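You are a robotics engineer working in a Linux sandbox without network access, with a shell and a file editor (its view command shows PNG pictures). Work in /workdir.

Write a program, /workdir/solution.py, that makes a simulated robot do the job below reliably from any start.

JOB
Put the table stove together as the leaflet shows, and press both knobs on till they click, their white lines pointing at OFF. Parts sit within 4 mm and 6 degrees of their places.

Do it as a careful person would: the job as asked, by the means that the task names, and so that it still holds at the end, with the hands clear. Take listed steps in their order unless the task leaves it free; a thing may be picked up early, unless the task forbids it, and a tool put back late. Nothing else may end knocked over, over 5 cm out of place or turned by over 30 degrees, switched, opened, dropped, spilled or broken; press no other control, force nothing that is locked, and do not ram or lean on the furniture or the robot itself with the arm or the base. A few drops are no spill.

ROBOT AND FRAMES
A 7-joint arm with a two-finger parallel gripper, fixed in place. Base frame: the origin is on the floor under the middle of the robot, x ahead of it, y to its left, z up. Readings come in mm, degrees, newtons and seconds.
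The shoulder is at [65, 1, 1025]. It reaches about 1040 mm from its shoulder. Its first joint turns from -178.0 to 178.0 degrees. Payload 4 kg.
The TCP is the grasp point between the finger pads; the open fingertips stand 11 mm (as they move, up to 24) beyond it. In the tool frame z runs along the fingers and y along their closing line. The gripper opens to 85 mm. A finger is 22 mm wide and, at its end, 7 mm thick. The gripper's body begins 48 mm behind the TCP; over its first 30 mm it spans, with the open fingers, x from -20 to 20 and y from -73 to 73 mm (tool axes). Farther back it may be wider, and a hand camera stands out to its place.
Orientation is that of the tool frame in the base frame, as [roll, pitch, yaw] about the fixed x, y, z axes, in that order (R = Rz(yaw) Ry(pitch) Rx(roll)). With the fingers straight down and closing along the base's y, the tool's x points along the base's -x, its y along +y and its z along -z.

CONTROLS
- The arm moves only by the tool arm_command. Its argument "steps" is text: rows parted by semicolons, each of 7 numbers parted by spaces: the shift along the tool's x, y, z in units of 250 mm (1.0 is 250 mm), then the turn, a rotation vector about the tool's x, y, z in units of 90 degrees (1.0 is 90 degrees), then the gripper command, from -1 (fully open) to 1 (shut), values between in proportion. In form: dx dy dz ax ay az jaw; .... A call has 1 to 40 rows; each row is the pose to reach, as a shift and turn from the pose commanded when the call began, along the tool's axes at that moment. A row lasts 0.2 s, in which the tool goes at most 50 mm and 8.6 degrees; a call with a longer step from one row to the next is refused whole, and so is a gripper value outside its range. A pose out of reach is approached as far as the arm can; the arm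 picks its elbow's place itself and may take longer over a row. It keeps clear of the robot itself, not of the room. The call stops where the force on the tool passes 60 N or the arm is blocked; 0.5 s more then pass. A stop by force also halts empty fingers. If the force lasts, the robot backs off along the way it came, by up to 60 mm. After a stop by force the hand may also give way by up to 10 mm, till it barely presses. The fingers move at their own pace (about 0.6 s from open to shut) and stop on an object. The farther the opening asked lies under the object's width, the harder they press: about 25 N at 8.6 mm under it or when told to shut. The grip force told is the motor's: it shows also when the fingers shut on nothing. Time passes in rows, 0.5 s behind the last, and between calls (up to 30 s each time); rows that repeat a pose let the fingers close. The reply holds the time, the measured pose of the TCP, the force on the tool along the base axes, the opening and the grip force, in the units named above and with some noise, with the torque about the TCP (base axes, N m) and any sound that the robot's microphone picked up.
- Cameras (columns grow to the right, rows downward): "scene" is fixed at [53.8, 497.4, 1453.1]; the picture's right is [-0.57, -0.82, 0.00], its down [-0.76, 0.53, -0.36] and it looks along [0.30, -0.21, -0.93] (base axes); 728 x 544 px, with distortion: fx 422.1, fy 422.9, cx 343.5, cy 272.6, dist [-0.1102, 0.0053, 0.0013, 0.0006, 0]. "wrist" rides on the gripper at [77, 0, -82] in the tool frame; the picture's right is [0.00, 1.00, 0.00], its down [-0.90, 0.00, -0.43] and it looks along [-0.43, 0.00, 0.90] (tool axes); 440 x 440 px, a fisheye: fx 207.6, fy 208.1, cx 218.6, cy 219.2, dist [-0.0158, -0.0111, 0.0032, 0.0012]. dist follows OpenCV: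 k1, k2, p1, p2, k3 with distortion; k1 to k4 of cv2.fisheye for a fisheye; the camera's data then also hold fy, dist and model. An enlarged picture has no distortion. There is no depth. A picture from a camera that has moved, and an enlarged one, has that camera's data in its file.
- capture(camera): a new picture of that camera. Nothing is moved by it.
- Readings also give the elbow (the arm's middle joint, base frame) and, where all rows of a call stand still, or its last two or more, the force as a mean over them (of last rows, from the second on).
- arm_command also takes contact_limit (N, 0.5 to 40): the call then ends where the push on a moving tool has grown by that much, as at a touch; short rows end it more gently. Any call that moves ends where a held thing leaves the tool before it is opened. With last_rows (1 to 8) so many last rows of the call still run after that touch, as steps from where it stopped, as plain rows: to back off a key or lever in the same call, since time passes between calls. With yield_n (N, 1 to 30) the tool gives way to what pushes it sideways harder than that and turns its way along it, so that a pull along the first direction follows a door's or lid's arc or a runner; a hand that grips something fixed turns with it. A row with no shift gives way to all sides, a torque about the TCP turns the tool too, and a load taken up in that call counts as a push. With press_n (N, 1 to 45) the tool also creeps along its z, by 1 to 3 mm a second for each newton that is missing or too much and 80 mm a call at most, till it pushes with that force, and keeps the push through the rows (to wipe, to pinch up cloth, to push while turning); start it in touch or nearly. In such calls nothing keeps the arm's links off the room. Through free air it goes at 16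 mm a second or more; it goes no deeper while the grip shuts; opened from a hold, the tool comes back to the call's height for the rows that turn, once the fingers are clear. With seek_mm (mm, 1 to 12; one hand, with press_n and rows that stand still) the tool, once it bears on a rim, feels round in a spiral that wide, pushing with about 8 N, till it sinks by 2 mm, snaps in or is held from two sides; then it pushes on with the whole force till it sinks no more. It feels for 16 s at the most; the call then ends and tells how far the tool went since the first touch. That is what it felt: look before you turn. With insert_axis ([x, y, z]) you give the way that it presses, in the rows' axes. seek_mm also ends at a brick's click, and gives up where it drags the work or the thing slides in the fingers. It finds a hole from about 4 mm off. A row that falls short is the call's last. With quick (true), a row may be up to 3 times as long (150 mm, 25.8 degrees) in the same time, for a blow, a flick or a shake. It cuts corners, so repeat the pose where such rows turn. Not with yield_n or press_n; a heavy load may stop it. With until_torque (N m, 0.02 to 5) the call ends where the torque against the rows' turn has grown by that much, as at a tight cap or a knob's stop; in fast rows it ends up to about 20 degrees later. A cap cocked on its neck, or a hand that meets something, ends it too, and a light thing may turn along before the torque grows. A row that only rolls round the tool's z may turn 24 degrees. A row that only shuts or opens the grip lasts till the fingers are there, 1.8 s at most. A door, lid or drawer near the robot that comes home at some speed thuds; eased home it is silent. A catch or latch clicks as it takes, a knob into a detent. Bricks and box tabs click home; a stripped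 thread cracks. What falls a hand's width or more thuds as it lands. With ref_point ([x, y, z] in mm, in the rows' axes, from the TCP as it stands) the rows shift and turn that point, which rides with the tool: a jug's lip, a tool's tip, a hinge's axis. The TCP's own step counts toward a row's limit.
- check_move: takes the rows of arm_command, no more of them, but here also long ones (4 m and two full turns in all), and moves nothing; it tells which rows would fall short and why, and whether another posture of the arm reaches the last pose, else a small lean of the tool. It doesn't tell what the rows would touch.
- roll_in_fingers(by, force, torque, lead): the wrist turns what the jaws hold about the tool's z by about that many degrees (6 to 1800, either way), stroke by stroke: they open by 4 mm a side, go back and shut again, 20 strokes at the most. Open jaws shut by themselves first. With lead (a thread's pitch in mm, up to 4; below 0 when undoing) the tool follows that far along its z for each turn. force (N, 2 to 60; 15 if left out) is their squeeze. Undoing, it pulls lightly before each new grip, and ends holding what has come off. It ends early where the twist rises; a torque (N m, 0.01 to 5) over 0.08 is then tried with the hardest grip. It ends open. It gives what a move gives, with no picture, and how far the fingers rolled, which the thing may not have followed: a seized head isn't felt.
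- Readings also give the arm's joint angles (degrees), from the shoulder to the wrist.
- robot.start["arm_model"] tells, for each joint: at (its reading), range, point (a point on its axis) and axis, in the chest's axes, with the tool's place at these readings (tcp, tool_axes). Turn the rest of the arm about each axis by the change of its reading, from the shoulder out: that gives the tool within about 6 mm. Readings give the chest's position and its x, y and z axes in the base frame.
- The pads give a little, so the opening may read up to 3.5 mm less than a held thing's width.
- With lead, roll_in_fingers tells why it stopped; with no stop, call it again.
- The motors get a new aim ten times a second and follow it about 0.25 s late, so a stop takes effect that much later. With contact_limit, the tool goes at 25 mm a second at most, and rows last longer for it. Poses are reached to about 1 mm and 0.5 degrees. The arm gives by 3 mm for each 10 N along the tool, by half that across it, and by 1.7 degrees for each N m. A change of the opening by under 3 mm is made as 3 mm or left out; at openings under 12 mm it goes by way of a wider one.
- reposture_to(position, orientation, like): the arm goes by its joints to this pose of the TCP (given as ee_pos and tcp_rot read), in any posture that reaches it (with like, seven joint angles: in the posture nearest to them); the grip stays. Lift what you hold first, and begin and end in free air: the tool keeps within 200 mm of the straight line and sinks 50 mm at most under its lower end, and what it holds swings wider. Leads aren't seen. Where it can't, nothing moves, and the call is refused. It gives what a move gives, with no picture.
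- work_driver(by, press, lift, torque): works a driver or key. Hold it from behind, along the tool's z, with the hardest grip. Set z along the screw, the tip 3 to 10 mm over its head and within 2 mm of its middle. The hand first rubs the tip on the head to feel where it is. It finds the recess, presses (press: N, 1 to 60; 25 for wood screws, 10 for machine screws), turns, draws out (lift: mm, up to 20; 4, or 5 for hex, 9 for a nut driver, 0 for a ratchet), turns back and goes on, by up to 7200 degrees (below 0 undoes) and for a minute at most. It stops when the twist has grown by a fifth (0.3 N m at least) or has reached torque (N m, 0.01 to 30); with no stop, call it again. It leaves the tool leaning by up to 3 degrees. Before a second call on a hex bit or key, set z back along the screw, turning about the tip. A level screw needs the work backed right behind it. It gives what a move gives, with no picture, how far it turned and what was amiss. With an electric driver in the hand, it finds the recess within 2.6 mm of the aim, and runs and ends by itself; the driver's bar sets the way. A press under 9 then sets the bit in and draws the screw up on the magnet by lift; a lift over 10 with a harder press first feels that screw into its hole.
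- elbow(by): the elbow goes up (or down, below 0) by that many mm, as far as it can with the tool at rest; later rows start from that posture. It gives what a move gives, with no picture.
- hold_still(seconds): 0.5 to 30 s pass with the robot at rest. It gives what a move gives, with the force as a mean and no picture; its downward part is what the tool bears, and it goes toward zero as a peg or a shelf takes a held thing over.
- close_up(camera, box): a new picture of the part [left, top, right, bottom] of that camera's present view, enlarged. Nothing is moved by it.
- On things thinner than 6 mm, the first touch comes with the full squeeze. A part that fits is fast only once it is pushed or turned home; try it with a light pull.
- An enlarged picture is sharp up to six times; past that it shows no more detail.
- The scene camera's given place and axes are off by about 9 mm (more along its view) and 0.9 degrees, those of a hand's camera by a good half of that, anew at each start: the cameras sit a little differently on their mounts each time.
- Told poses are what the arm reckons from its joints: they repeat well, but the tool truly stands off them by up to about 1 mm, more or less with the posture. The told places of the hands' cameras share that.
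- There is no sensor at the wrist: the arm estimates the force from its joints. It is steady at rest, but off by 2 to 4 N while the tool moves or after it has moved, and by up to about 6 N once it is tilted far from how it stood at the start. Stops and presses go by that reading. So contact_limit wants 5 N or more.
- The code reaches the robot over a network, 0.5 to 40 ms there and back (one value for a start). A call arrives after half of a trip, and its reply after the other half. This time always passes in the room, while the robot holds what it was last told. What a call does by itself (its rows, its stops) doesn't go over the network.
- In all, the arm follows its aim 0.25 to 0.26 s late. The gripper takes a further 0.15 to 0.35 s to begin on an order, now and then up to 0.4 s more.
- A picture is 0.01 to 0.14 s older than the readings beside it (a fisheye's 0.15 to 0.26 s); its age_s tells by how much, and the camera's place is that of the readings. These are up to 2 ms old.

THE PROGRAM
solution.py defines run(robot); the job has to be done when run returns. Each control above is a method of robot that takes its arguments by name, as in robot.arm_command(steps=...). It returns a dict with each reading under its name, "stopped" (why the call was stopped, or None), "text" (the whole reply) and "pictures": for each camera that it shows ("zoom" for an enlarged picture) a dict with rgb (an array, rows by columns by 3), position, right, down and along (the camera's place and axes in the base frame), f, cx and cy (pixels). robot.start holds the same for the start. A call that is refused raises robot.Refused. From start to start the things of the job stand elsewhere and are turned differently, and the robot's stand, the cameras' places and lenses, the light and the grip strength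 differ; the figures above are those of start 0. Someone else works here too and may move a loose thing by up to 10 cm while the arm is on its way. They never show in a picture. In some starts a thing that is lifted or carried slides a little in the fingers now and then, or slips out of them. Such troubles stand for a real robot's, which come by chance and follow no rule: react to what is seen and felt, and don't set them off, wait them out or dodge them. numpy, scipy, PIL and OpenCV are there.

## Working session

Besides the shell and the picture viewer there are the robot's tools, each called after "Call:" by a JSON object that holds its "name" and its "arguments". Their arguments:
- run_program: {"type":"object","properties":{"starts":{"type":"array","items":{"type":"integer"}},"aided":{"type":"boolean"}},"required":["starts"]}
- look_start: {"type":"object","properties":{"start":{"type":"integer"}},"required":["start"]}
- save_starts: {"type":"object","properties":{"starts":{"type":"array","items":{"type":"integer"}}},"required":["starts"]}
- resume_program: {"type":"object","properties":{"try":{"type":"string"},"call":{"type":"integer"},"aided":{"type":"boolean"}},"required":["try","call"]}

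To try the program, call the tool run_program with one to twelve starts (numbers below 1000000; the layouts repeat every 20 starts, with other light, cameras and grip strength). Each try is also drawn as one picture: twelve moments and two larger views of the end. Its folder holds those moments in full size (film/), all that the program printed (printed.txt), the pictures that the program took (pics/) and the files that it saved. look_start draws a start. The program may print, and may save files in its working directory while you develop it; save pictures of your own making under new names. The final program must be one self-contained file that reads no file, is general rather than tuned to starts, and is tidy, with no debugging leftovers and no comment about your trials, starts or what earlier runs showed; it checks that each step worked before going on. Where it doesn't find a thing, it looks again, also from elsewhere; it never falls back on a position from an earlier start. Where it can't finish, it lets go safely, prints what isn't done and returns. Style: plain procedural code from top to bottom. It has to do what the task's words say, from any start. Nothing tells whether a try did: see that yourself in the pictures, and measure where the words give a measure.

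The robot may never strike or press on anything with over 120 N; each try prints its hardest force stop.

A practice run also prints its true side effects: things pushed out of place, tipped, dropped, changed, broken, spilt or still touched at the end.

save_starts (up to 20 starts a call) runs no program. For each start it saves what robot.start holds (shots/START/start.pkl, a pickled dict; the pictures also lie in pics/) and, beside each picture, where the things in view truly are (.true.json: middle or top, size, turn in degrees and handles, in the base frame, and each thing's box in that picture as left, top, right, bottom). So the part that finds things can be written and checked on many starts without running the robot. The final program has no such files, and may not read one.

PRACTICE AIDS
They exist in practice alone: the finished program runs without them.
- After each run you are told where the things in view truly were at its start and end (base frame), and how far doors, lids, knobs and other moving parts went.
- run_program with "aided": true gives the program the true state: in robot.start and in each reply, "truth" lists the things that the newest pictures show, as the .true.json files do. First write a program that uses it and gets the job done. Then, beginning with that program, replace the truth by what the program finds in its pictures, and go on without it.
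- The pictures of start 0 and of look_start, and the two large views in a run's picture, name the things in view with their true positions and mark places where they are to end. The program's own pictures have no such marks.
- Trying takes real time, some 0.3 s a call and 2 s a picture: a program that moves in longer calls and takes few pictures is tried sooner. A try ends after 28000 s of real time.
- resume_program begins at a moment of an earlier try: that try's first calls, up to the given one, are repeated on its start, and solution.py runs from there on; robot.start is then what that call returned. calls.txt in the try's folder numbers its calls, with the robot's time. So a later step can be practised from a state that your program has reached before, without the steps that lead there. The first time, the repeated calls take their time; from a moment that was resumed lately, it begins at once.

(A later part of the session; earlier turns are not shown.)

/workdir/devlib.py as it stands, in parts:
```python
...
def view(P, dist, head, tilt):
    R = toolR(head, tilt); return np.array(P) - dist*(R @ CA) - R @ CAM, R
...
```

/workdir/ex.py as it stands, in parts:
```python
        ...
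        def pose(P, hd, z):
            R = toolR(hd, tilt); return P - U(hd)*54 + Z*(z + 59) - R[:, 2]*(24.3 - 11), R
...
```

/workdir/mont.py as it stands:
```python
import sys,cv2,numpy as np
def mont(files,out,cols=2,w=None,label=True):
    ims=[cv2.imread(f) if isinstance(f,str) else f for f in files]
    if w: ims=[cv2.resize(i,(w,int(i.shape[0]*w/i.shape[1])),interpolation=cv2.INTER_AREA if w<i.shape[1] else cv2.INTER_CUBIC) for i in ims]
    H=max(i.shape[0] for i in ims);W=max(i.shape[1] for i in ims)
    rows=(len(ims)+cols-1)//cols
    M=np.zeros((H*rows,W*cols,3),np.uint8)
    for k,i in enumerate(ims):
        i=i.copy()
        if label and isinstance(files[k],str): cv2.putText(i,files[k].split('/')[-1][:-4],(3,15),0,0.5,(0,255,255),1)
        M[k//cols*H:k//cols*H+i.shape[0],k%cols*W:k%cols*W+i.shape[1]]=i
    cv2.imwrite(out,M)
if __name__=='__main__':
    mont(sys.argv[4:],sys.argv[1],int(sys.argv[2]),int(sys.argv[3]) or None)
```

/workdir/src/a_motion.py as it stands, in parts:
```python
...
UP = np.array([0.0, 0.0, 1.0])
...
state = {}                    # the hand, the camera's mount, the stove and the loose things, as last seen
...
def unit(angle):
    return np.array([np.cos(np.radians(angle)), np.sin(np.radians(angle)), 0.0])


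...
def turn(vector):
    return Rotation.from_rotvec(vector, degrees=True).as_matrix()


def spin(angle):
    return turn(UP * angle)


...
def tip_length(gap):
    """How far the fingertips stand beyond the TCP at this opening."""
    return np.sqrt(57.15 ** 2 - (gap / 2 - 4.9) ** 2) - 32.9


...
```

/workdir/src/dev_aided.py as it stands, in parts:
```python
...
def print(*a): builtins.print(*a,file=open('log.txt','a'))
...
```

Call:
{"name": "run_program", "arguments": {"starts": [1,2,3,6,7,8,10,12,13,15,16,17], "aided": true}}

```text
start 1: the program ran to its end; ended at 457 s after 422 calls; force stops 0; side effects: none; picture: runs/010_start1/film.png
truly, at the start (base frame, mm): table stove middle [423.0, 499.0, 782.0], turned -40.0 degrees; drip tray middle [-18.0, 665.0, 746.0], turned -177.0 degrees; large burner cup middle [71.0, 495.0, 756.0], turned -31.0 degrees; large burner head middle [122.0, 425.0, 749.0], turned -42.0 degrees; pan support middle [190.0, 820.0, 772.0], turned 51.0 degrees; drip tray middle [604.0, 68.0, 746.0], turned 95.0 degrees; small burner cup middle [454.0, 123.0, 756.0], turned -146.0 degrees; small burner head middle [398.0, 235.0, 749.0], turned -29.0 degrees; pan support middle [754.0, 249.0, 772.0], turned -26.0 degrees; simmer cap middle [279.0, 329.0, 749.0], turned -105.0 degrees; stove knob middle [206.0, 382.0, 753.0], turned -58.0 degrees; stove knob middle [344.0, 288.0, 753.0], turned -70.0 degrees
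truly, at the end (base frame, mm): table stove middle [423.0, 499.0, 782.0], turned -40.0 degrees; drip tray middle [330.0, 615.0, 816.0], turned -176.0 degrees; large burner cup middle [329.0, 614.0, 828.0], turned -31.0 degrees; large burner head middle [330.0, 614.0, 847.0], turned -42.0 degrees; pan support middle [330.0, 615.0, 842.0], turned 50.0 degrees; drip tray middle [537.0, 442.0, 816.0], turned 96.0 degrees; small burner cup middle [537.0, 442.0, 828.0], turned -146.0 degrees; small burner head middle [537.0, 442.0, 847.0], turned -30.0 degrees; pan support middle [538.0, 441.0, 842.0], turned -40.0 degrees; simmer cap middle [331.0, 615.0, 858.0], turned -100.0 degrees; stove knob middle [319.0, 462.0, 824.0], turned -40.0 degrees; stove knob middle [389.0, 404.0, 824.0], turned -40.0 degrees

start 2: the program ran to its end; ended at 435 s after 413 calls; force stops 0; side effects: none; picture: runs/010_start2/film.png
truly, at the start (base frame, mm): table stove middle [455.0, 521.0, 782.0], turned -52.0 degrees; drip tray middle [-27.0, 720.0, 746.0], turned -144.0 degrees; large burner cup middle [82.0, 563.0, 756.0], turned -86.0 degrees; large burner head middle [164.0, 476.0, 749.0], turned -63.0 degrees; pan support middle [214.0, 857.0, 772.0], turned -27.0 degrees; drip tray middle [631.0, 18.0, 746.0], turned -9.0 degrees; small burner cup middle [540.0, 133.0, 756.0], turned 158.0 degrees; small burner head middle [407.0, 263.0, 749.0], turned -45.0 degrees; pan support middle [828.0, 237.0, 772.0], turned 154.0 degrees; simmer cap middle [205.0, 413.0, 749.0], turned -61.0 degrees; stove knob middle [259.0, 345.0, 753.0], turned -153.0 degrees; stove knob middle [329.0, 309.0, 753.0], turned -75.0 degrees
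truly, at the end (base frame, mm): table stove middle [455.0, 521.0, 782.0], turned -52.0 degrees; drip tray middle [388.0, 654.0, 816.0], turned -144.0 degrees; large burner cup middle [389.0, 654.0, 828.0], turned -86.0 degrees; large burner head middle [389.0, 654.0, 847.0], turned -63.0 degrees; pan support middle [388.0, 654.0, 842.0], turned -52.0 degrees; drip tray middle [554.0, 440.0, 816.0], turned -9.0 degrees; small burner cup middle [554.0, 440.0, 828.0], turned 158.0 degrees; small burner head middle [555.0, 441.0, 847.0], turned -45.0 degrees; pan support middle [555.0, 440.0, 842.0], turned -142.0 degrees; simmer cap middle [389.0, 654.0, 858.0], turned -61.0 degrees; stove knob middle [345.0, 507.0, 824.0], turned -52.0 degrees; stove knob middle [400.0, 436.0, 824.0], turned -52.0 degrees

start 3: the program ran to its end; ended at 443 s after 417 calls; force stops 0; side effects: none; picture: runs/010_start3/film.png
truly, at the start (base frame, mm): table stove middle [452.0, 430.0, 782.0], turned -45.0 degrees; drip tray middle [74.0, 676.0, 746.0], turned -147.0 degrees; large burner cup middle [123.0, 487.0, 756.0], turned -61.0 degrees; large burner head middle [190.0, 425.0, 749.0], turned -56.0 degrees; pan support middle [243.0, 811.0, 772.0], turned 88.0 degrees; drip tray middle [674.0, 0.0, 746.0], turned -93.0 degrees; small burner cup middle [493.0, 81.0, 756.0], turned -113.0 degrees; small burner head middle [429.0, 171.0, 749.0], turned -118.0 degrees; pan support middle [895.0, 233.0, 772.0], turned -17.0 degrees; simmer cap middle [329.0, 312.0, 749.0], turned -148.0 degrees; stove knob middle [241.0, 362.0, 753.0], turned -127.0 degrees; stove knob middle [335.0, 228.0, 753.0], turned -20.0 degrees
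truly, at the end (base frame, mm): table stove middle [452.0, 430.0, 782.0], turned -45.0 degrees; drip tray middle [371.0, 554.0, 816.0], turned -147.0 degrees; large burner cup middle [371.0, 554.0, 828.0], turned -56.0 degrees; large burner head middle [370.0, 554.0, 847.0], turned -56.0 degrees; pan support middle [370.0, 553.0, 842.0], turned 135.0 degrees; drip tray middle [562.0, 363.0, 816.0], turned -93.0 degrees; small burner cup middle [561.0, 362.0, 828.0], turned -113.0 degrees; small burner head middle [560.0, 362.0, 847.0], turned -119.0 degrees; pan support middle [561.0, 361.0, 842.0], turned -45.0 degrees; simmer cap middle [370.0, 554.0, 858.0], turned -147.0 degrees; stove knob middle [345.0, 404.0, 825.0], turned -45.0 degrees; stove knob middle [408.0, 340.0, 825.0], turned -44.0 degrees

start 6: the program ran to its end; ended at 439 s after 404 calls; force stops 0; side effects: none; picture: runs/010_start6/film.png
truly, at the start (base frame, mm): table stove middle [540.0, 508.0, 782.0], turned -43.0 degrees; drip tray middle [108.0, 678.0, 746.0], turned 22.0 degrees; large burner cup middle [227.0, 452.0, 756.0], turned 43.0 degrees; large burner head middle [351.0, 387.0, 749.0], turned 47.0 degrees; pan support middle [292.0, 836.0, 772.0], turned 164.0 degrees; drip tray middle [691.0, 21.0, 746.0], turned 91.0 degrees; small burner cup middle [564.0, 160.0, 756.0], turned -59.0 degrees; small burner head middle [505.0, 206.0, 749.0], turned 144.0 degrees; pan support middle [911.0, 257.0, 772.0], turned -167.0 degrees; simmer cap middle [424.0, 333.0, 749.0], turned 123.0 degrees; stove knob middle [373.0, 274.0, 753.0], turned 179.0 degrees; stove knob middle [497.0, 288.0, 753.0], turned -48.0 degrees
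truly, at the end (base frame, mm): table stove middle [540.0, 508.0, 782.0], turned -43.0 degrees; drip tray middle [454.0, 629.0, 816.0], turned 22.0 degrees; large burner cup middle [454.0, 629.0, 828.0], turned 42.0 degrees; large burner head middle [454.0, 629.0, 847.0], turned 47.0 degrees; pan support middle [454.0, 629.0, 842.0], turned -133.0 degrees; drip tray middle [650.0, 444.0, 816.0], turned 91.0 degrees; small burner cup middle [650.0, 444.0, 828.0], turned -59.0 degrees; small burner head middle [650.0, 444.0, 847.0], turned 145.0 degrees; pan support middle [650.0, 445.0, 842.0], turned 138.0 degrees; simmer cap middle [453.0, 629.0, 858.0], turned 123.0 degrees; stove knob middle [500.0, 415.0, 824.0], turned -43.0 degrees; stove knob middle [435.0, 477.0, 825.0], turned -43.0 degrees

start 7: the program ran to its end; ended at 439 s after 418 calls; force stops 0; side effects: none; picture: runs/010_start7/film.png
truly, at the start (base frame, mm): table stove middle [476.0, 511.0, 782.0], turned -49.0 degrees; drip tray middle [34.0, 665.0, 746.0], turned -136.0 degrees; large burner cup middle [118.0, 529.0, 756.0], turned -45.0 degrees; large burner head middle [233.0, 445.0, 749.0], turned -16.0 degrees; pan support middle [189.0, 805.0, 772.0], turned -20.0 degrees; drip tray middle [678.0, 97.0, 746.0], turned -150.0 degrees; small burner cup middle [520.0, 181.0, 756.0], turned 2.0 degrees; small burner head middle [419.0, 206.0, 749.0], turned -45.0 degrees; pan support middle [874.0, 261.0, 772.0], turned 102.0 degrees; simmer cap middle [282.0, 392.0, 749.0], turned 91.0 degrees; stove knob middle [337.0, 338.0, 753.0], turned -39.0 degrees; stove knob middle [360.0, 268.0, 753.0], turned 69.0 degrees
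truly, at the end (base frame, mm): table stove middle [476.0, 511.0, 782.0], turned -49.0 degrees; drip tray middle [402.0, 641.0, 816.0], turned -136.0 degrees; large burner cup middle [402.0, 641.0, 828.0], turned -44.0 degrees; large burner head middle [402.0, 641.0, 847.0], turned -16.0 degrees; pan support middle [402.0, 640.0, 842.0], turned -49.0 degrees; drip tray middle [580.0, 437.0, 816.0], turned -152.0 degrees; small burner cup middle [580.0, 437.0, 828.0], turned 2.0 degrees; small burner head middle [580.0, 436.0, 847.0], turned -44.0 degrees; pan support middle [580.0, 436.0, 842.0], turned 41.0 degrees; simmer cap middle [402.0, 641.0, 858.0], turned 91.0 degrees; stove knob middle [368.0, 490.0, 824.0], turned -49.0 degrees; stove knob middle [427.0, 423.0, 824.0], turned -49.0 degrees

start 8: the program ran to its end; ended at 438 s after 414 calls; force stops 0; side effects: none; picture: runs/010_start8/film.png
truly, at the start (base frame, mm): table stove middle [503.0, 438.0, 782.0], turned -51.0 degrees; drip tray middle [83.0, 589.0, 746.0], turned 166.0 degrees; large burner cup middle [179.0, 433.0, 756.0], turned -43.0 degrees; large burner head middle [241.0, 378.0, 749.0], turned -30.0 degrees; pan support middle [263.0, 813.0, 772.0], turned 1.0 degrees; drip tray middle [683.0, 35.0, 746.0], turned 171.0 degrees; small burner cup middle [510.0, 109.0, 756.0], turned -133.0 degrees; small burner head middle [454.0, 175.0, 749.0], turned -38.0 degrees; pan support middle [870.0, 187.0, 772.0], turned -102.0 degrees; simmer cap middle [305.0, 309.0, 749.0], turned -49.0 degrees; stove knob middle [366.0, 289.0, 753.0], turned -29.0 degrees; stove knob middle [414.0, 236.0, 753.0], turned -75.0 degrees
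truly, at the end (base frame, mm): table stove middle [503.0, 438.0, 782.0], turned -51.0 degrees; drip tray middle [434.0, 569.0, 816.0], turned 166.0 degrees; large burner cup middle [434.0, 569.0, 828.0], turned -43.0 degrees; large burner head middle [434.0, 569.0, 847.0], turned -31.0 degrees; pan support middle [434.0, 569.0, 842.0], turned 39.0 degrees; drip tray middle [605.0, 360.0, 816.0], turned 173.0 degrees; small burner cup middle [604.0, 360.0, 828.0], turned -132.0 degrees; small burner head middle [604.0, 359.0, 847.0], turned -38.0 degrees; pan support middle [604.0, 359.0, 842.0], turned -141.0 degrees; simmer cap middle [433.0, 569.0, 858.0], turned -49.0 degrees; stove knob middle [394.0, 422.0, 825.0], turned -51.0 degrees; stove knob middle [451.0, 352.0, 825.0], turned -51.0 degrees

start 10: the program ran to its end; ended at 425 s after 404 calls; force stops 0; side effects: none; picture: runs/010_start10/film.png
truly, at the start (base frame, mm): table stove middle [378.0, 494.0, 782.0], turned -41.0 degrees; drip tray middle [-85.0, 709.0, 746.0], turned 116.0 degrees; large burner cup middle [17.0, 522.0, 756.0], turned 154.0 degrees; large burner head middle [93.0, 448.0, 749.0], turned -55.0 degrees; pan support middle [147.0, 836.0, 772.0], turned -51.0 degrees; drip tray middle [535.0, 114.0, 746.0], turned -52.0 degrees; small burner cup middle [379.0, 139.0, 756.0], turned -95.0 degrees; small burner head middle [344.0, 235.0, 749.0], turned 13.0 degrees; pan support middle [682.0, 218.0, 772.0], turned -47.0 degrees; simmer cap middle [169.0, 408.0, 749.0], turned -150.0 degrees; stove knob middle [189.0, 339.0, 753.0], turned -35.0 degrees; stove knob middle [249.0, 291.0, 753.0], turned 148.0 degrees
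truly, at the end (base frame, mm): table stove middle [378.0, 494.0, 782.0], turned -41.0 degrees; drip tray middle [287.0, 612.0, 816.0], turned 116.0 degrees; large burner cup middle [287.0, 612.0, 828.0], turned 153.0 degrees; large burner head middle [287.0, 611.0, 847.0], turned -56.0 degrees; pan support middle [287.0, 611.0, 842.0], turned -41.0 degrees; drip tray middle [492.0, 435.0, 816.0], turned -52.0 degrees; small burner cup middle [492.0, 435.0, 828.0], turned -94.0 degrees; small burner head middle [491.0, 435.0, 847.0], turned 13.0 degrees; pan support middle [491.0, 435.0, 842.0], turned -131.0 degrees; simmer cap middle [286.0, 612.0, 858.0], turned -150.0 degrees; stove knob middle [274.0, 459.0, 824.0], turned -41.0 degrees; stove knob middle [342.0, 400.0, 825.0], turned -37.0 degrees

start 12: the program ran to its end; ended at 430 s after 406 calls; force stops 0; side effects: none; picture: runs/010_start12/film.png
truly, at the start (base frame, mm): table stove middle [498.0, 456.0, 782.0], turned -49.0 degrees; drip tray middle [56.0, 621.0, 746.0], turned -34.0 degrees; large burner cup middle [138.0, 499.0, 756.0], turned -47.0 degrees; large burner head middle [205.0, 414.0, 749.0], turned -39.0 degrees; pan support middle [241.0, 772.0, 772.0], turned 70.0 degrees; drip tray middle [694.0, 52.0, 746.0], turned 137.0 degrees; small burner cup middle [516.0, 137.0, 756.0], turned -40.0 degrees; small burner head middle [455.0, 195.0, 749.0], turned 175.0 degrees; pan support middle [829.0, 239.0, 772.0], turned 129.0 degrees; simmer cap middle [261.0, 361.0, 749.0], turned 67.0 degrees; stove knob middle [334.0, 338.0, 753.0], turned 15.0 degrees; stove knob middle [361.0, 239.0, 753.0], turned -71.0 degrees
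truly, at the end (base frame, mm): table stove middle [499.0, 456.0, 782.0], turned -49.0 degrees; drip tray middle [425.0, 585.0, 816.0], turned -35.0 degrees; large burner cup middle [426.0, 585.0, 828.0], turned -47.0 degrees; large burner head middle [425.0, 585.0, 847.0], turned -39.0 degrees; pan support middle [425.0, 585.0, 842.0], turned 41.0 degrees; drip tray middle [603.0, 380.0, 816.0], turned 138.0 degrees; small burner cup middle [602.0, 380.0, 828.0], turned -40.0 degrees; small burner head middle [601.0, 380.0, 847.0], turned 176.0 degrees; pan support middle [602.0, 380.0, 842.0], turned 131.0 degrees; simmer cap middle [425.0, 584.0, 858.0], turned 67.0 degrees; stove knob middle [390.0, 436.0, 825.0], turned -53.0 degrees; stove knob middle [449.0, 368.0, 825.0], turned -50.0 degrees

start 13: the program ran to its end; ended at 430 s after 418 calls; force stops 0; side effects: none; picture: runs/010_start13/film.png
truly, at the start (base frame, mm): table stove middle [512.0, 482.0, 782.0], turned -42.0 degrees; drip tray middle [59.0, 645.0, 746.0], turned -82.0 degrees; large burner cup middle [166.0, 502.0, 756.0], turned -42.0 degrees; large burner head middle [240.0, 442.0, 749.0], turned -121.0 degrees; pan support middle [305.0, 848.0, 772.0], turned 22.0 degrees; drip tray middle [731.0, 87.0, 746.0], turned 104.0 degrees; small burner cup middle [525.0, 169.0, 756.0], turned -57.0 degrees; small burner head middle [464.0, 238.0, 749.0], turned 156.0 degrees; pan support middle [895.0, 242.0, 772.0], turned 162.0 degrees; simmer cap middle [286.0, 396.0, 749.0], turned -43.0 degrees; stove knob middle [338.0, 338.0, 753.0], turned -36.0 degrees; stove knob middle [415.0, 295.0, 753.0], turned -85.0 degrees
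truly, at the end (base frame, mm): table stove middle [512.0, 482.0, 782.0], turned -42.0 degrees; drip tray middle [423.0, 600.0, 816.0], turned -84.0 degrees; large burner cup middle [423.0, 601.0, 828.0], turned -41.0 degrees; large burner head middle [423.0, 601.0, 847.0], turned -121.0 degrees; pan support middle [424.0, 600.0, 842.0], turned 48.0 degrees; drip tray middle [624.0, 420.0, 816.0], turned 103.0 degrees; small burner cup middle [624.0, 421.0, 828.0], turned -57.0 degrees; small burner head middle [624.0, 420.0, 847.0], turned 156.0 degrees; pan support middle [623.0, 419.0, 842.0], turned 138.0 degrees; simmer cap middle [423.0, 601.0, 858.0], turned -43.0 degrees; stove knob middle [407.0, 448.0, 824.0], turned -42.0 degrees; stove knob middle [474.0, 388.0, 824.0], turned -42.0 degrees

start 15: the program ran to its end; ended at 447 s after 426 calls; force stops 0; side effects: none; picture: runs/010_start15/film.png
truly, at the start (base frame, mm): table stove middle [529.0, 460.0, 782.0], turned -43.0 degrees; drip tray middle [92.0, 587.0, 746.0], turned 26.0 degrees; large burner cup middle [206.0, 443.0, 756.0], turned 36.0 degrees; large burner head middle [249.0, 376.0, 749.0], turned -45.0 degrees; pan support middle [297.0, 865.0, 772.0], turned -141.0 degrees; drip tray middle [704.0, 94.0, 746.0], turned 47.0 degrees; small burner cup middle [440.0, 147.0, 756.0], turned -39.0 degrees; small burner head middle [510.0, 184.0, 749.0], turned -68.0 degrees; pan support middle [875.0, 217.0, 772.0], turned -38.0 degrees; simmer cap middle [355.0, 352.0, 749.0], turned -22.0 degrees; stove knob middle [303.0, 310.0, 753.0], turned -143.0 degrees; stove knob middle [374.0, 228.0, 753.0], turned -70.0 degrees
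truly, at the end (base frame, mm): table stove middle [529.0, 460.0, 782.0], turned -43.0 degrees; drip tray middle [442.0, 580.0, 816.0], turned 26.0 degrees; large burner cup middle [442.0, 581.0, 828.0], turned 36.0 degrees; large burner head middle [442.0, 580.0, 847.0], turned -45.0 degrees; pan support middle [441.0, 581.0, 842.0], turned -132.0 degrees; drip tray middle [640.0, 396.0, 816.0], turned 44.0 degrees; small burner cup middle [640.0, 397.0, 828.0], turned -40.0 degrees; small burner head middle [639.0, 396.0, 847.0], turned -69.0 degrees; pan support middle [639.0, 396.0, 842.0], turned -43.0 degrees; simmer cap middle [442.0, 580.0, 858.0], turned -22.0 degrees; stove knob middle [423.0, 428.0, 824.0], turned -43.0 degrees; stove knob middle [489.0, 367.0, 824.0], turned -42.0 degrees; stove leaflet middle [676.0, 692.0, 873.0], turned -48.0 degrees

start 16: the program ran to its end; ended at 448 s after 422 calls; force stops 0; side effects: none; picture: runs/010_start16/film.png
truly, at the start (base frame, mm): table stove middle [413.0, 507.0, 782.0], turned -52.0 degrees; drip tray middle [-58.0, 679.0, 746.0], turned -157.0 degrees; large burner cup middle [109.0, 475.0, 756.0], turned -178.0 degrees; large burner head middle [175.0, 381.0, 749.0], turned -161.0 degrees; pan support middle [123.0, 804.0, 772.0], turned 33.0 degrees; drip tray middle [691.0, 82.0, 746.0], turned 39.0 degrees; small burner cup middle [383.0, 134.0, 756.0], turned 141.0 degrees; small burner head middle [459.0, 154.0, 749.0], turned 51.0 degrees; pan support middle [800.0, 238.0, 772.0], turned 131.0 degrees; simmer cap middle [400.0, 221.0, 749.0], turned -104.0 degrees; stove knob middle [246.0, 303.0, 753.0], turned -35.0 degrees; stove knob middle [270.0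, 224.0, 753.0], turned 49.0 degrees
truly, at the end (base frame, mm): table stove middle [413.0, 507.0, 782.0], turned -52.0 degrees; drip tray middle [347.0, 640.0, 816.0], turned -156.0 degrees; large burner cup middle [347.0, 640.0, 828.0], turned -176.0 degrees; large burner head middle [347.0, 639.0, 847.0], turned -161.0 degrees; pan support middle [345.0, 640.0, 842.0], turned 38.0 degrees; drip tray middle [512.0, 426.0, 816.0], turned 39.0 degrees; small burner cup middle [512.0, 426.0, 828.0], turned 139.0 degrees; small burner head middle [512.0, 427.0, 847.0], turned 49.0 degrees; pan support middle [511.0, 427.0, 842.0], turned -142.0 degrees; simmer cap middle [346.0, 639.0, 858.0], turned -110.0 degrees; stove knob middle [304.0, 493.0, 824.0], turned -52.0 degrees; stove knob middle [359.0, 422.0, 824.0], turned -52.0 degrees

start 17: the program ran to its end; ended at 422 s after 406 calls; force stops 0; side effects: none; picture: runs/010_start17/film.png
truly, at the start (base frame, mm): table stove middle [484.0, 368.0, 782.0], turned -44.0 degrees; drip tray middle [94.0, 546.0, 746.0], turned 48.0 degrees; large burner cup middle [140.0, 394.0, 756.0], turned -56.0 degrees; large burner head middle [220.0, 307.0, 749.0], turned -146.0 degrees; pan support middle [265.0, 695.0, 772.0], turned 130.0 degrees; drip tray middle [670.0, 23.0, 746.0], turned 59.0 degrees; small burner cup middle [498.0, 68.0, 756.0], turned -62.0 degrees; small burner head middle [452.0, 130.0, 749.0], turned 149.0 degrees; pan support middle [881.0, 173.0, 772.0], turned -159.0 degrees; simmer cap middle [349.0, 230.0, 749.0], turned -130.0 degrees; stove knob middle [282.0, 253.0, 753.0], turned -127.0 degrees; stove knob middle [357.0, 136.0, 753.0], turned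 9.0 degrees
truly, at the end (base frame, mm): table stove middle [484.0, 368.0, 782.0], turned -44.0 degrees; drip tray middle [399.0, 490.0, 816.0], turned 48.0 degrees; large burner cup middle [400.0, 490.0, 828.0], turned -56.0 degrees; large burner head middle [399.0, 490.0, 847.0], turned -146.0 degrees; pan support middle [400.0, 490.0, 842.0], turned 136.0 degrees; drip tray middle [594.0, 302.0, 816.0], turned 59.0 degrees; small burner cup middle [594.0, 302.0, 828.0], turned -62.0 degrees; small burner head middle [594.0, 302.0, 847.0], turned 150.0 degrees; pan support middle [593.0, 302.0, 842.0], turned -134.0 degrees; simmer cap middle [399.0, 490.0, 858.0], turned -130.0 degrees; stove knob middle [378.0, 338.0, 825.0], turned -45.0 degrees; stove knob middle [443.0, 276.0, 824.0], turned -44.0 degrees
```

```bash
cd /workdir
grep -H -e MOVED -e LOST -e MISSED -e TIPPED -e 'grip stop' runs/010_*/log.txt | cut -c10-170; python3 - <<'EOF'
import glob,re,numpy as np
for f in sorted(glob.glob('/workdir/runs/010_*/log.txt')):
    nm=''
    for l in open(f):
        if 'plan' in l: nm=l.split(' plan')[0]
        m=re.match(r'\s+(lift_|over_) \[(.*)\] (\d+) (.*)',l)
        if m:
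            v=np.array(m.group(2).split(),float)
            if np.abs(v).max()>1.9 or int(m.group(3))>2: print(f[18:29],nm,l.strip())
        if 'press' in l and 'False' in l: print(f[18:29],prev.strip()[:45],l.strip())
        prev=l
EOF
```

```text
start1/log.txt:  LOST stopped in row 2: the held thing left the tool; the commanded pose is now the measured one [398.4 235.  792.5] from [398. 235. 768.] 32.5 
start1/log.txt:   MOVED ('small burner head', 0) [398.0, 235.0, 749.0] [393.0, 234.0, 749.0] -29.0 -30.0 0 at 061_lost_small_burner_head
start15/log.txt:   MOVED ('drip tray', 0) [92.0, 587.0, 746.0] [158.0, 655.0, 746.0] 26.0 25.0 0 at 025_last_drip_tray
start15/log.txt:  MISSED
start16/log.txt:   MOVED ('simmer cap', 0) [400.0, 221.0, 749.0] [371.0, 161.0, 749.0] -104.0 -111.0 0 at 067_last_simmer_cap
start16/log.txt:  MISSED
start2/log.txt:   MOVED ('pan support', 1) [828.0, 237.0, 772.0] [735.0, 202.0, 772.0] 154.0 156.0 0 at 078_wide_pan_support
start3/log.txt:   MOVED ('large burner cup', 0) [123.0, 487.0, 756.0] [115.0, 563.0, 756.0] -61.0 -57.0 0 at 039_last_large_burner_cup
start3/log.txt:  MISSED
start10/log down [-0.3 -0.3  0.3] [-0.2 -0.6 11.6]  as wa press [ 0.1 -0.5  2.1] [-3.7, -4.7, 9.9] False
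start12/log large burner cup lift_ [-0.6  2.1  0.4] 1 58.8
start12/log large burner cup over_ [-0.2  2.4  0.5] 1 58.8
start12/log pan support over_ [ 0.7  2.  -0.1] 0 4.8
start12/log down [-0.9 -0.2  0.2] [-0.1  0.4 11.9]  as wa press [-1.2  0.2  1. ] [-4.4, -0.9, 9.0] False
start12/log down [0.2 0.4 0.6] [-0.2 -0.2 11.3]  as was a press [-1.   0.9  0.8] [-2.9, 1.0, 8.4] False
start15/log pan support over_ [ 1.2 -2.1  0.2] 0 4.8
start15/log stove knob lift_ [0.4 2.  0.3] 0 12.8
start16/log large burner cup over_ [0.1 0.3 3.2] 0 58.8
start16/log small burner cup over_ [-0.5  0.7  2.2] 0 46.4
start16/log pan support over_ [-2.2 -0.2  1.8] 2 4.8
start16/log stove knob over_ [ 1.2 -1.   2.7] 0 12.8
start17/log down [-0.3  0.3  0.8] [-0.1  0.   9.5]  as wa press [-0.1 -0.3 -0. ] [-2.4, -2.4, 13.5] False
start3/log. stove knob over_ [-0.8  2.1  0.8] 0 12.8
start3/log. down [-0.   0.3 -0. ] [-0.3  1.6 10.4]  as wa press [-0.4  1.3  1.4] [-1.1, 2.0, 9.4] False
start3/log. down [0.7 0.3 0.4] [-0.1  0.3 12. ]  as was a press [-1.2  1.   1. ] [-2.4, 2.8, 7.0] False
start6/log. down [-0.6  0.5 -0.3] [-0.6  0.2  0.2]  as wa press [-0.6  0.3 -0.3] [-6.9, -7.9, 24.8] False
start7/log. small burner head over_ [-0.2 -2.1 -0.1] 1 46.8
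start7/log. pan support over_ [-2.6  0.   0.4] 1 4.8
start7/log. stove knob lift_ [-39.   62.5  25.3] 0 13.3
start8/log. pan support over_ [-6.9  0.1  5.7] 7 4.9
start8/log. stove knob lift_ [-23.4  68.3  25.4] 0 13.3
start8/log. down [0.3 0.2 0.1] [-0.  -0.6  9.8]  as was a press [-0.  -0.3  0.7] [-0.8, -5.6, 13.3] False
start8/log. down [ 0.   0.2 -0.7] [0.4 0.7 6.2]  as was a press [0.5 1.1 0.9] [-2.3, 0.1, 17.0] False
```

```bash
cd /workdir; cat > src/b_shapes.py <<'EOF'


# ---------------------------------------------------------------- shapes of the things, as edges seen from above
# An edge point has up to four places; the one that forms the outline from the camera is used. Its normal points
# away from the material, and its sign tells whether the picture gets brighter (+1) or darker (-1) that way.

def edge(base, normal, profile, sign):
    profile = np.array(list(profile) + [profile[-1]] * (4 - len(profile)), float)
    places = base[:, None] + normal[:, None] * profile[None, :, :1] + UP * profile[None, :, 1:]
    return places, normal, np.full(len(base), sign)


def circle(profile, sign=0, count=40, at=(0, 0)):
    """A round outline from (radius, height) pairs; negative radii make it the outline of a hole."""
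    normal = np.array([unit(a) for a in np.arange(count) * 360 / count])
    return edge(np.tile([*at, 0.0], (count, 1)), normal, profile, sign)


def line(facing, offset, span, heights, sign, count):
    """A straight edge that faces a direction, `offset` from the middle and reaching over `span` to its left."""
    base = np.outer(np.linspace(*span, count), unit(facing + 90))
    return edge(base, np.tile(unit(facing), (count, 1)), [(offset, z) for z in heights], sign)


def shape(channel, *edges):
    places, normals, signs = (np.concatenate(part) for part in zip(*edges))
    return {"channel": channel, "places": places, "normals": normals, "signs": signs}


def cup_shape(r):
    return shape("pale", circle([(8.8, 24)], 1, 32), circle([(r - 4.7, 32)]), circle([(r, 19), (r, 31.2), (r - 0.7, 32)]))


def head_outline(r):
    return circle([(r, 6), (r, 15.6), (r - 1.5, 17.4), (r - 5, 18.9)], -1, 64)


def support_arm(a):
    return [line(a + 90, 2.5, (-74, -43), (54, 64), 1, 6), line(a - 90, 2.5, (43, 74), (54, 64), 1, 6),
            line(a + 180, -41, (-1, 1), (54, 64), 1, 2)]


SUPPORT_RING = [circle([(79, 0), (79, 6)], 1, 48), circle([(-72, 0), (-72, 6)], 1, 48)]
KNOB_SKIRT = circle([(20, 0), (20, 3.5)], 1, 48)
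SHAPES = {
    "tray": shape("pale", circle([(69.5, 11.5)], 0, 64), circle([(62, 1.5)], 0, 48), circle([(24, 11.5)], 0, 24),
                  circle([(21, 11.5)], 0, 24)),
    "large cup": cup_shape(29.5),
    "small cup": cup_shape(23.5),
    "large head": shape("brass", head_outline(29.5)),
    "small head": shape("brass", head_outline(23.5)),
    "cap": shape("red", circle([(14, 8), (14, 17.5), (12.5, 19), (8, 20)], 1, 48)),
    "support": shape("red", *SUPPORT_RING, *[e for a in (0, 90, 180, 270) for e in support_arm(a)]),
    "knob": shape("red", KNOB_SKIRT, line(90, 1.4, (-16, -4.5), (26,), -1, 10), line(-90, 1.4, (4.5, 16), (26,), -1, 10),
                  line(0, 16.8, (-0.6, 0.6), (26,), -1, 4), line(180, -3.6, (-0.6, 0.6), (26,), -1, 4)),
}

# The stove's frame lies in the middle of its top; x runs to the small burner and y from the knobs to OFF.
STOVE_HALF = np.array([260.0, 135.0])
STOVE_HEIGHT = 70.0
LARGE_BURNER, SMALL_BURNER = (-135.0, 28.5), (135.0, 28.5)
SPINDLES = [(-45.0, -95.0), (45.0, -95.0)]
DOTS = shape("pale", *[circle([(r, 0)], -1, 16, (x + dx, y + dy))
                       for x, y in SPINDLES for r, dx, dy in ((5.0, -31.3, 0), (3.1, 0, -31))])
TUBES = {at: shape("pale", circle([(18.8, 14)], -1, 32, at), circle([(-bore, 13)], -1, 32, at))
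         for at, bore in ((LARGE_BURNER, 15.5), (SMALL_BURNER, 12.6))}
EOF
cat > src/c_vision.py <<'EOF'


# ---------------------------------------------------------------- cameras

def project(cam, points):
    d = points - cam["position"]
    x, y, z = d @ cam["right"], d @ cam["down"], d @ cam["along"]
    if cam.get("model") == "fisheye":
        r = np.hypot(x, y) + 1e-9
        t = np.arctan2(r, z)
        scale = t * np.polyval([*cam["dist"][::-1], 1], t * t) / r
    else:
        scale = 1 / np.maximum(z, 1e-3)
        if cam.get("model") == "radial":
            r2 = (x * x + y * y) * scale ** 2
            scale = scale * np.where(r2 < 2.5, 1 + cam["dist"][0] * r2 + cam["dist"][1] * r2 * r2, 1e3)
    return np.stack([cam["cx"] + cam["f"] * x * scale, cam["cy"] + cam.get("fy", cam["f"]) * y * scale], -1)


def mounted(told, mount):
    """A hand camera's data, corrected by the shift and turn of its mount."""
    axes = np.column_stack([told["right"], told["down"], told["along"]])
    right, down, along = (axes @ turn(mount[3:])).T
    return {**told, "position": told["position"] + axes @ mount[:3], "right": right, "down": down, "along": along}


def hand_view(picture):
    """A picture of the hand camera, with the pose of the hand that took it."""
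    axes = np.column_stack([picture["right"], picture["down"], picture["along"]]) @ state["camera axes"].T
    hand = picture["position"] - axes @ state["camera at"]
    return {**mounted(picture, state["mount"]), "told": picture, "hand": (hand, axes), "gap": state["gap"], "slopes": {}}


def sample(image, uv):
    uv = np.clip(uv, -9, 9000).astype(np.float32)
    flat = uv.reshape(len(uv), -1, 2)
    return cv2.remap(image, flat[..., 0], flat[..., 1], cv2.INTER_LINEAR).reshape(uv.shape[:-1] + image.shape[2:])


def slopes(view, channel, blur):
    """Gradient of one colour channel, scaled so that a step of 10 percent gives about 1."""
    if (channel, blur) not in view["slopes"]:
        r, g, b = cv2.GaussianBlur(view["rgb"].astype(np.float32), (0, 0), 0.6).transpose(2, 0, 1) + 25
        image = {"red": np.log(r), "pale": np.log(g + b), "brass": np.log(g / b)}[channel]
        image = cv2.GaussianBlur(image, (0, 0), blur) * 25 * float(np.hypot(blur, 1.1))
        view["slopes"][channel, blur] = np.dstack(np.gradient(image)[::-1])
    return view["slopes"][channel, blur]


def behind_hand(view, points):
    """Which points the fingers or the gripper hide from the hand camera."""
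    p, R = view["hand"]
    eye, points = (view["position"] - p) @ R, (points - p) @ R
    tip, half = tip_length(view["gap"]), view["gap"] / 2
    z = np.linspace(-60, tip + 0.5, 40)
    share = (z - eye[2]) / np.maximum(points[:, 2:] - eye[2], 1)
    x, y = (abs(eye[k] + share * (points[:, k:k + 1] - eye[k])) for k in (0, 1))
    finger = (x < 12.5) & (y > half - 1) & (y < half + 9 + 0.5 * (tip - z))
    linkage = (z < tip - 38) & (x < 20) & (y > half * (z + 42) / 30 - 4) & (y < half + 36)
    return ((finger | linkage) & (share < 1.03)).any(1)


# ---------------------------------------------------------------- matching a shape to a picture

def outline(view, model, pose):
    """The model's edge points in sight: their places on the thing, normals in the picture, signs, pixels per mm."""
    p, R = pose
    places, normals = model["places"], model["normals"]
    sight = (view["position"] - p) @ R - places[:, 0]
    skew = (normals * sight).sum(1) / np.maximum(sight[:, 2], 1)
    pick = ((places * normals[:, None]).sum(2) - places[..., 2] * skew[:, None]).argmax(1)
    local = places[np.arange(len(pick)), pick]
    points = p + local @ R.T
    uv = project(view, points)
    along = project(view, points + np.cross(UP, normals) @ R.T) - uv
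    across = along[:, ::-1] * [-1, 1] / (np.linalg.norm(along, axis=1)[:, None] + 1e-9)
    seen = (uv > 3).all(1) & (uv < np.array(view["rgb"].shape[1::-1]) - 4).all(1) & ~behind_hand(view, points)
    return local[seen], across[seen], model["signs"][seen], view["f"] / np.linalg.norm(p - view["position"])


def agreement(slope, across, signs):
    """From about 0 to 1: how well gradients bear out an edge with this normal and sign."""
    normal = slope[..., 0] * across[..., 0] + slope[..., 1] * across[..., 1]
    tangent = abs(slope[..., 0] * across[..., 1] - slope[..., 1] * across[..., 0])
    strength = np.where(signs == 0, abs(normal), normal * signs)
    return np.maximum(strength - tangent, -0.3 * abs(normal)) / (abs(normal) + tangent + 0.7)


def scan(view, model, pose, shifts, step):
    """The model's score at a pose shifted by each of `shifts`, which lie `step` mm apart."""
    local, across, signs, scale = outline(view, model, pose)
    if len(local) < 0.3 * len(model["signs"]):
        return np.zeros(len(shifts))
    blur = max(0.75, round(2 * step * scale) / 4)
    uv = project(view, pose[0] + shifts[:, None] + local @ pose[1].T)
    score = agreement(sample(slopes(view, model["channel"], blur), uv), across, signs).sum(1)
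    return score / max(len(local), 0.6 * len(model["signs"]))


def grid(reach, step, u=unit(0), v=unit(90)):
    a, b = np.meshgrid(*[np.arange(-reach, reach + step / 2, step)] * 2)
    return np.outer(a, u) + np.outer(b, v)


def search(view, model, poses, shifts, step):
    """The best of some poses, each shifted in every given way."""
    scores = np.array([scan(view, model, pose, shifts, step) for pose in poses])
    i, j = np.unravel_index(scores.argmax(), scores.shape)
    return poses[i][0] + shifts[j], poses[i][1]


def match(view, model, pose, reach):
    """Find each edge point in the picture within `reach` mm: its place on the thing, pixel, normal, and if found."""
    local, across, signs, scale = outline(view, model, pose)
    if len(local) == 0:
        return local, across, across, signs > 0, scale
    reach = max(reach * scale, 1.5)
    offsets = np.arange(-reach - 1, reach + 1.01, 0.25)
    uv = project(view, pose[0] + local @ pose[1].T)
    slope = sample(slopes(view, model["channel"], 1.0), uv[:, None] + offsets[:, None] * across[:, None])
    normal = (slope * across[:, None]).sum(2)
    strength = cv2.blur(np.where(signs[:, None] == 0, abs(normal), normal * signs[:, None]), (3, 1))
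    peak = (strength > np.roll(strength, 1, 1)) & (strength >= np.roll(strength, -1, 1)) & (abs(offsets) <= reach)
    merit = peak * agreement(slope, across[:, None], signs[:, None]) * (1 - 0.4 * (offsets / reach) ** 2)
    best = merit.argmax(1)
    return local, uv + offsets[best, None] * across, across, merit.max(1) > 0.2, scale


def misfit(cam, pose, local, uv, across, scale):
    return ((project(cam, pose[0] + local @ pose[1].T) - uv) * across).sum(1) / scale


def refine(view, model, pose, slack, frame=np.eye(3)):
    """Fit a pose to the edges, shifting and turning it along the axes of `frame` by about `slack` (mm and degrees).
    Returns the pose and the share of the edge points that were found in place."""
    def posed(x):
        d = x * slack
        return pose[0] + frame @ d[:3], turn(frame @ d[3:]) @ pose[1]

    x = np.zeros(6)
    for reach in (2.0, 1.2, 0.7):
        local, uv, across, found, scale = match(view, model, posed(x), reach)
        if found.sum() < 8:
            return pose, 0.0
        data = local[found], uv[found], across[found], scale
        x = least_squares(lambda x: np.r_[misfit(view, posed(x), *data), 0.5 * x], x, loss="soft_l1", f_scale=0.2).x
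    found = match(view, model, posed(x), 0.6)[3]
    return posed(x), found.sum() / max(len(found), 0.3 * len(model["signs"]))
EOF
cat > ds.py <<'EOF'
import pickle,glob,os,sys,json
exec(''.join(open('/workdir/src/'+f).read() for f in ['a_motion.py','b_shapes.py','c_vision.py']))
np.set_printoptions(precision=2,suppress=True,linewidth=170)
from mont import mont
state['camera axes']=np.column_stack([[0,1,0],[-0.9022,0,-0.4312],[-0.4312,0,0.9022]]); state['camera at']=np.array([76.2,-0.3,-81.9]); state['shoulder']=np.array([60.,0,1025])
RUNS=sorted(glob.glob('/workdir/runs/009_*')+glob.glob('/workdir/runs/010_*'))
NAME={'drip tray':'tray','large burner cup':'large cup','small burner cup':'small cup','large burner head':'large head','small burner head':'small head','simmer cap':'cap','pan support':'support','stove knob':'knob'}
YAW={'support':45,'knob':90}
def files(run,pat): return sorted(glob.glob(f'{run}/[0-9]*_{pat}.pkl'))
def load(f,mount=None):
    run=os.path.dirname(f); q=pickle.load(open(f,'rb')); pics=[p for p in sorted(glob.glob(run+'/pics/*.png')) if '/000_' not in p]
    q['rgb']=cv2.imread(pics[q['n']-1])[...,::-1].copy()
    if mount is None: mount=np.load(run+'/cal.npy')[:6] if os.path.exists(run+'/cal.npy') else np.zeros(6)
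    state['mount']=mount; state['gap']=q['gap']; v=hand_view(q); v['file']=f; return v
def true(v,kind): return [(np.array([t['centre'][0],t['centre'][1],t['foot_top_z'][0]],float),spin(t['yaw']+YAW.get(kind,0)),t['tilt']) for t in v['truth'] if NAME.get(t['name'])==kind]
def draw(v,model,pose,z=1):
    im=cv2.resize(v['rgb'][...,::-1],None,fx=z,fy=z,interpolation=cv2.INTER_CUBIC); local,uv,ac,found,sc=match(v,model,pose,0.6)
    for u,f in zip(project(v,pose[0]+local@pose[1].T),found): cv2.circle(im,tuple(int(round(((a+.5)*z-.5)*16)) for a in u),16,(0,255,0) if f else (0,0,255),-1,cv2.LINE_AA,4)
    return im
EOF
cat > t_cal.py <<'EOF'
from ds import *
FLAT=np.array([5,5,1e-3,1e-3,1e-3,3.])
feat=[]
for run in RUNS:
    obs=[]
    for f in files(run,'c[dt][olr]*'):
        v=load(f,np.zeros(6)); st=[t for t in v['truth'] if t['name']=='table stove']
        if not st: continue
        st=st[0]; pose=(np.array([*st['centre'][:2],810.])-unit(st['yaw'])*10.7,spin(st['yaw']))
        k=0 if 'dots' in f else 1 if 'ctl' in f else 2; m=[DOTS,TUBES[LARGE_BURNER],TUBES[SMALL_BURNER]][k]
        p=search(v,m,[pose],grid(16,1.),1.); p,q=refine(v,m,p,np.array([5,5,5,1e-3,1e-3,3 if k==0 else 1e-3]))
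        if q>0.7:
            local,uv,ac,fo,sc=match(v,m,p,0.6); obs.append((v,k,local[fo],uv[fo],ac[fo],sc))
    def res(x,ret=False):
        P=(x[6:9],spin(x[9])); out=[misfit(mounted(v['told'],x[:6]),P,l,u,a,s) for v,k,l,u,a,s in obs]
        return out if ret else np.concatenate(out+[x[:3]/20,x[3:6]/2])
    s=least_squares(res,np.r_[np.zeros(6),pose[0],st['yaw']],loss='soft_l1',f_scale=0.5); np.save(run+'/cal.npy',s.x)
    print(run[-11:],len(obs),s.x[:6],s.x[6:9]-pose[0],round(s.x[9]-st['yaw'],2),np.round(np.sqrt(np.mean(s.fun**2)),2))
    P=(s.x[6:9],spin(s.x[9]))
    for v,k,l,u,a,sc in obs:
        cam=mounted(v['told'],s.x[:6]); r=misfit(cam,P,l,u,a,sc)
        J=np.column_stack([misfit(cam,P,l+d,u,a,sc)-r for d in np.eye(3)])
        if k==0:
            cs=np.array([(x+dx,y+dy) for x,y in SPINDLES for dx,dy in((-31.3,0),(0,-31))]); g=np.linalg.norm(l[:,None,:2]-cs,axis=2).argmin(1); c=cs[g]
        else: c=np.array([LARGE_BURNER,SMALL_BURNER][k-1]); g=2+2*k+(l[:,2]<13.5)
        n=l[:,:2]-c; n/=np.linalg.norm(n,axis=1)[:,None]
        for i in range(len(l)): feat.append((g[i],J[i,0],J[i,1],J[i,2],J[i,:2]@n[i],r[i]))
F=np.array(feat)
for g in range(8):
    f=F[F[:,0]==g]; print(g,len(f),'dx dy dz dr',np.linalg.lstsq(f[:,1:5],-f[:,5],rcond=None)[0])
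EOF
time python3 t_cal.py
```

```text
/009_start0 14 [ 4.94  1.41 -5.62  0.04  0.46 -0.24] [ 1.48  0.45 -0.44] 0.38 0.37
009_start11 14 [-3.96 -0.94 -2.78 -0.22  0.08 -0.16] [ 0.92  1.02 -0.01] 0.43 0.34
009_start14 14 [-2.26  0.01  2.48  0.19 -0.25 -0.29] [0.71 0.12 0.04] 0.28 0.36
/009_start5 12 [-1.87 -0.53 -8.89  0.17  0.57  0.1 ] [-1.36 -1.38  1.25] 0.29 0.43
/010_start1 13 [-3.24 -0.4   8.19  0.18 -0.08  0.34] [-0.36  2.92 -0.39] 0.44 0.35
010_start10 14 [-4.95  3.62 -2.04  0.48 -0.14  0.05] [ 0.67  2.82 -0.16] 0.34 0.33
010_start12 14 [-0.63  0.73  5.58  0.06 -0.29  0.22] [0.87 2.28 0.43] -0.44 0.35
010_start13 12 [-3.8  -0.44 -6.77  0.32  0.23  0.27] [ 0.96  0.64 -0.56] 0.08 0.44
010_start15 7 [ 3.87 -4.98 13.03  0.43 -0.32  0.99] [ 3.92 -0.71  0.2 ] -1.56 0.35
010_start16 14 [ 2.36  1.78 -2.78 -0.12 -0.3   0.3 ] [ 1.95 -0.13 -0.99] -0.36 0.43
010_start17 14 [ 4.96 -4.06 -0.1  -0.16  0.18 -0.1 ] [0.84 0.6  0.01] 0.03 0.33
/010_start2 13 [ 8.87 -0.51  7.6  -0.18  0.1  -0.09] [1.73 1.13 0.43] -0.79 0.41
/010_start3 13 [  4.91  -0.13 -10.48   0.88  -0.16  -0.18] [-0.56  2.87 -0.18] -0.32 0.35
/010_start6 5 [ 0.7   0.04 14.8  -0.3   0.22  0.56] [ 1.54  2.01 -0.35] -0.57 0.27
/010_start7 14 [-1.39  2.51 -3.49  0.24  0.03 -0.11] [1.5  1.72 0.4 ] 0.54 0.36
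/010_start8 13 [-2.88  2.35 -0.8   0.07  0.44  0.47] [ 1.62  1.14 -0.7 ] -0.23 0.43
0 1196 dx dy dz dr [-0.08  0.21  0.09 -0.06]
1 1104 dx dy dz dr [-0.05  0.27  0.12 -0.06]
2 1324 dx dy dz dr [ 0.12  0.23  0.03 -0.06]
3 1093 dx dy dz dr [ 0.1   0.26  0.04 -0.11]
4 1822 dx dy dz dr [-0.31  0.02 -0.25  0.19]
5 1851 dx dy dz dr [-0.18  0.01 -0.23 -0.03]
6 1830 dx dy dz dr [ 0.21 -0.06 -0.13  0.16]
7 1854 dx dy dz dr [ 0.01 -0.11  0.02 -0.2 ]
real	0m8.888s
user	0m8.465s
sys	0m0.211s
```

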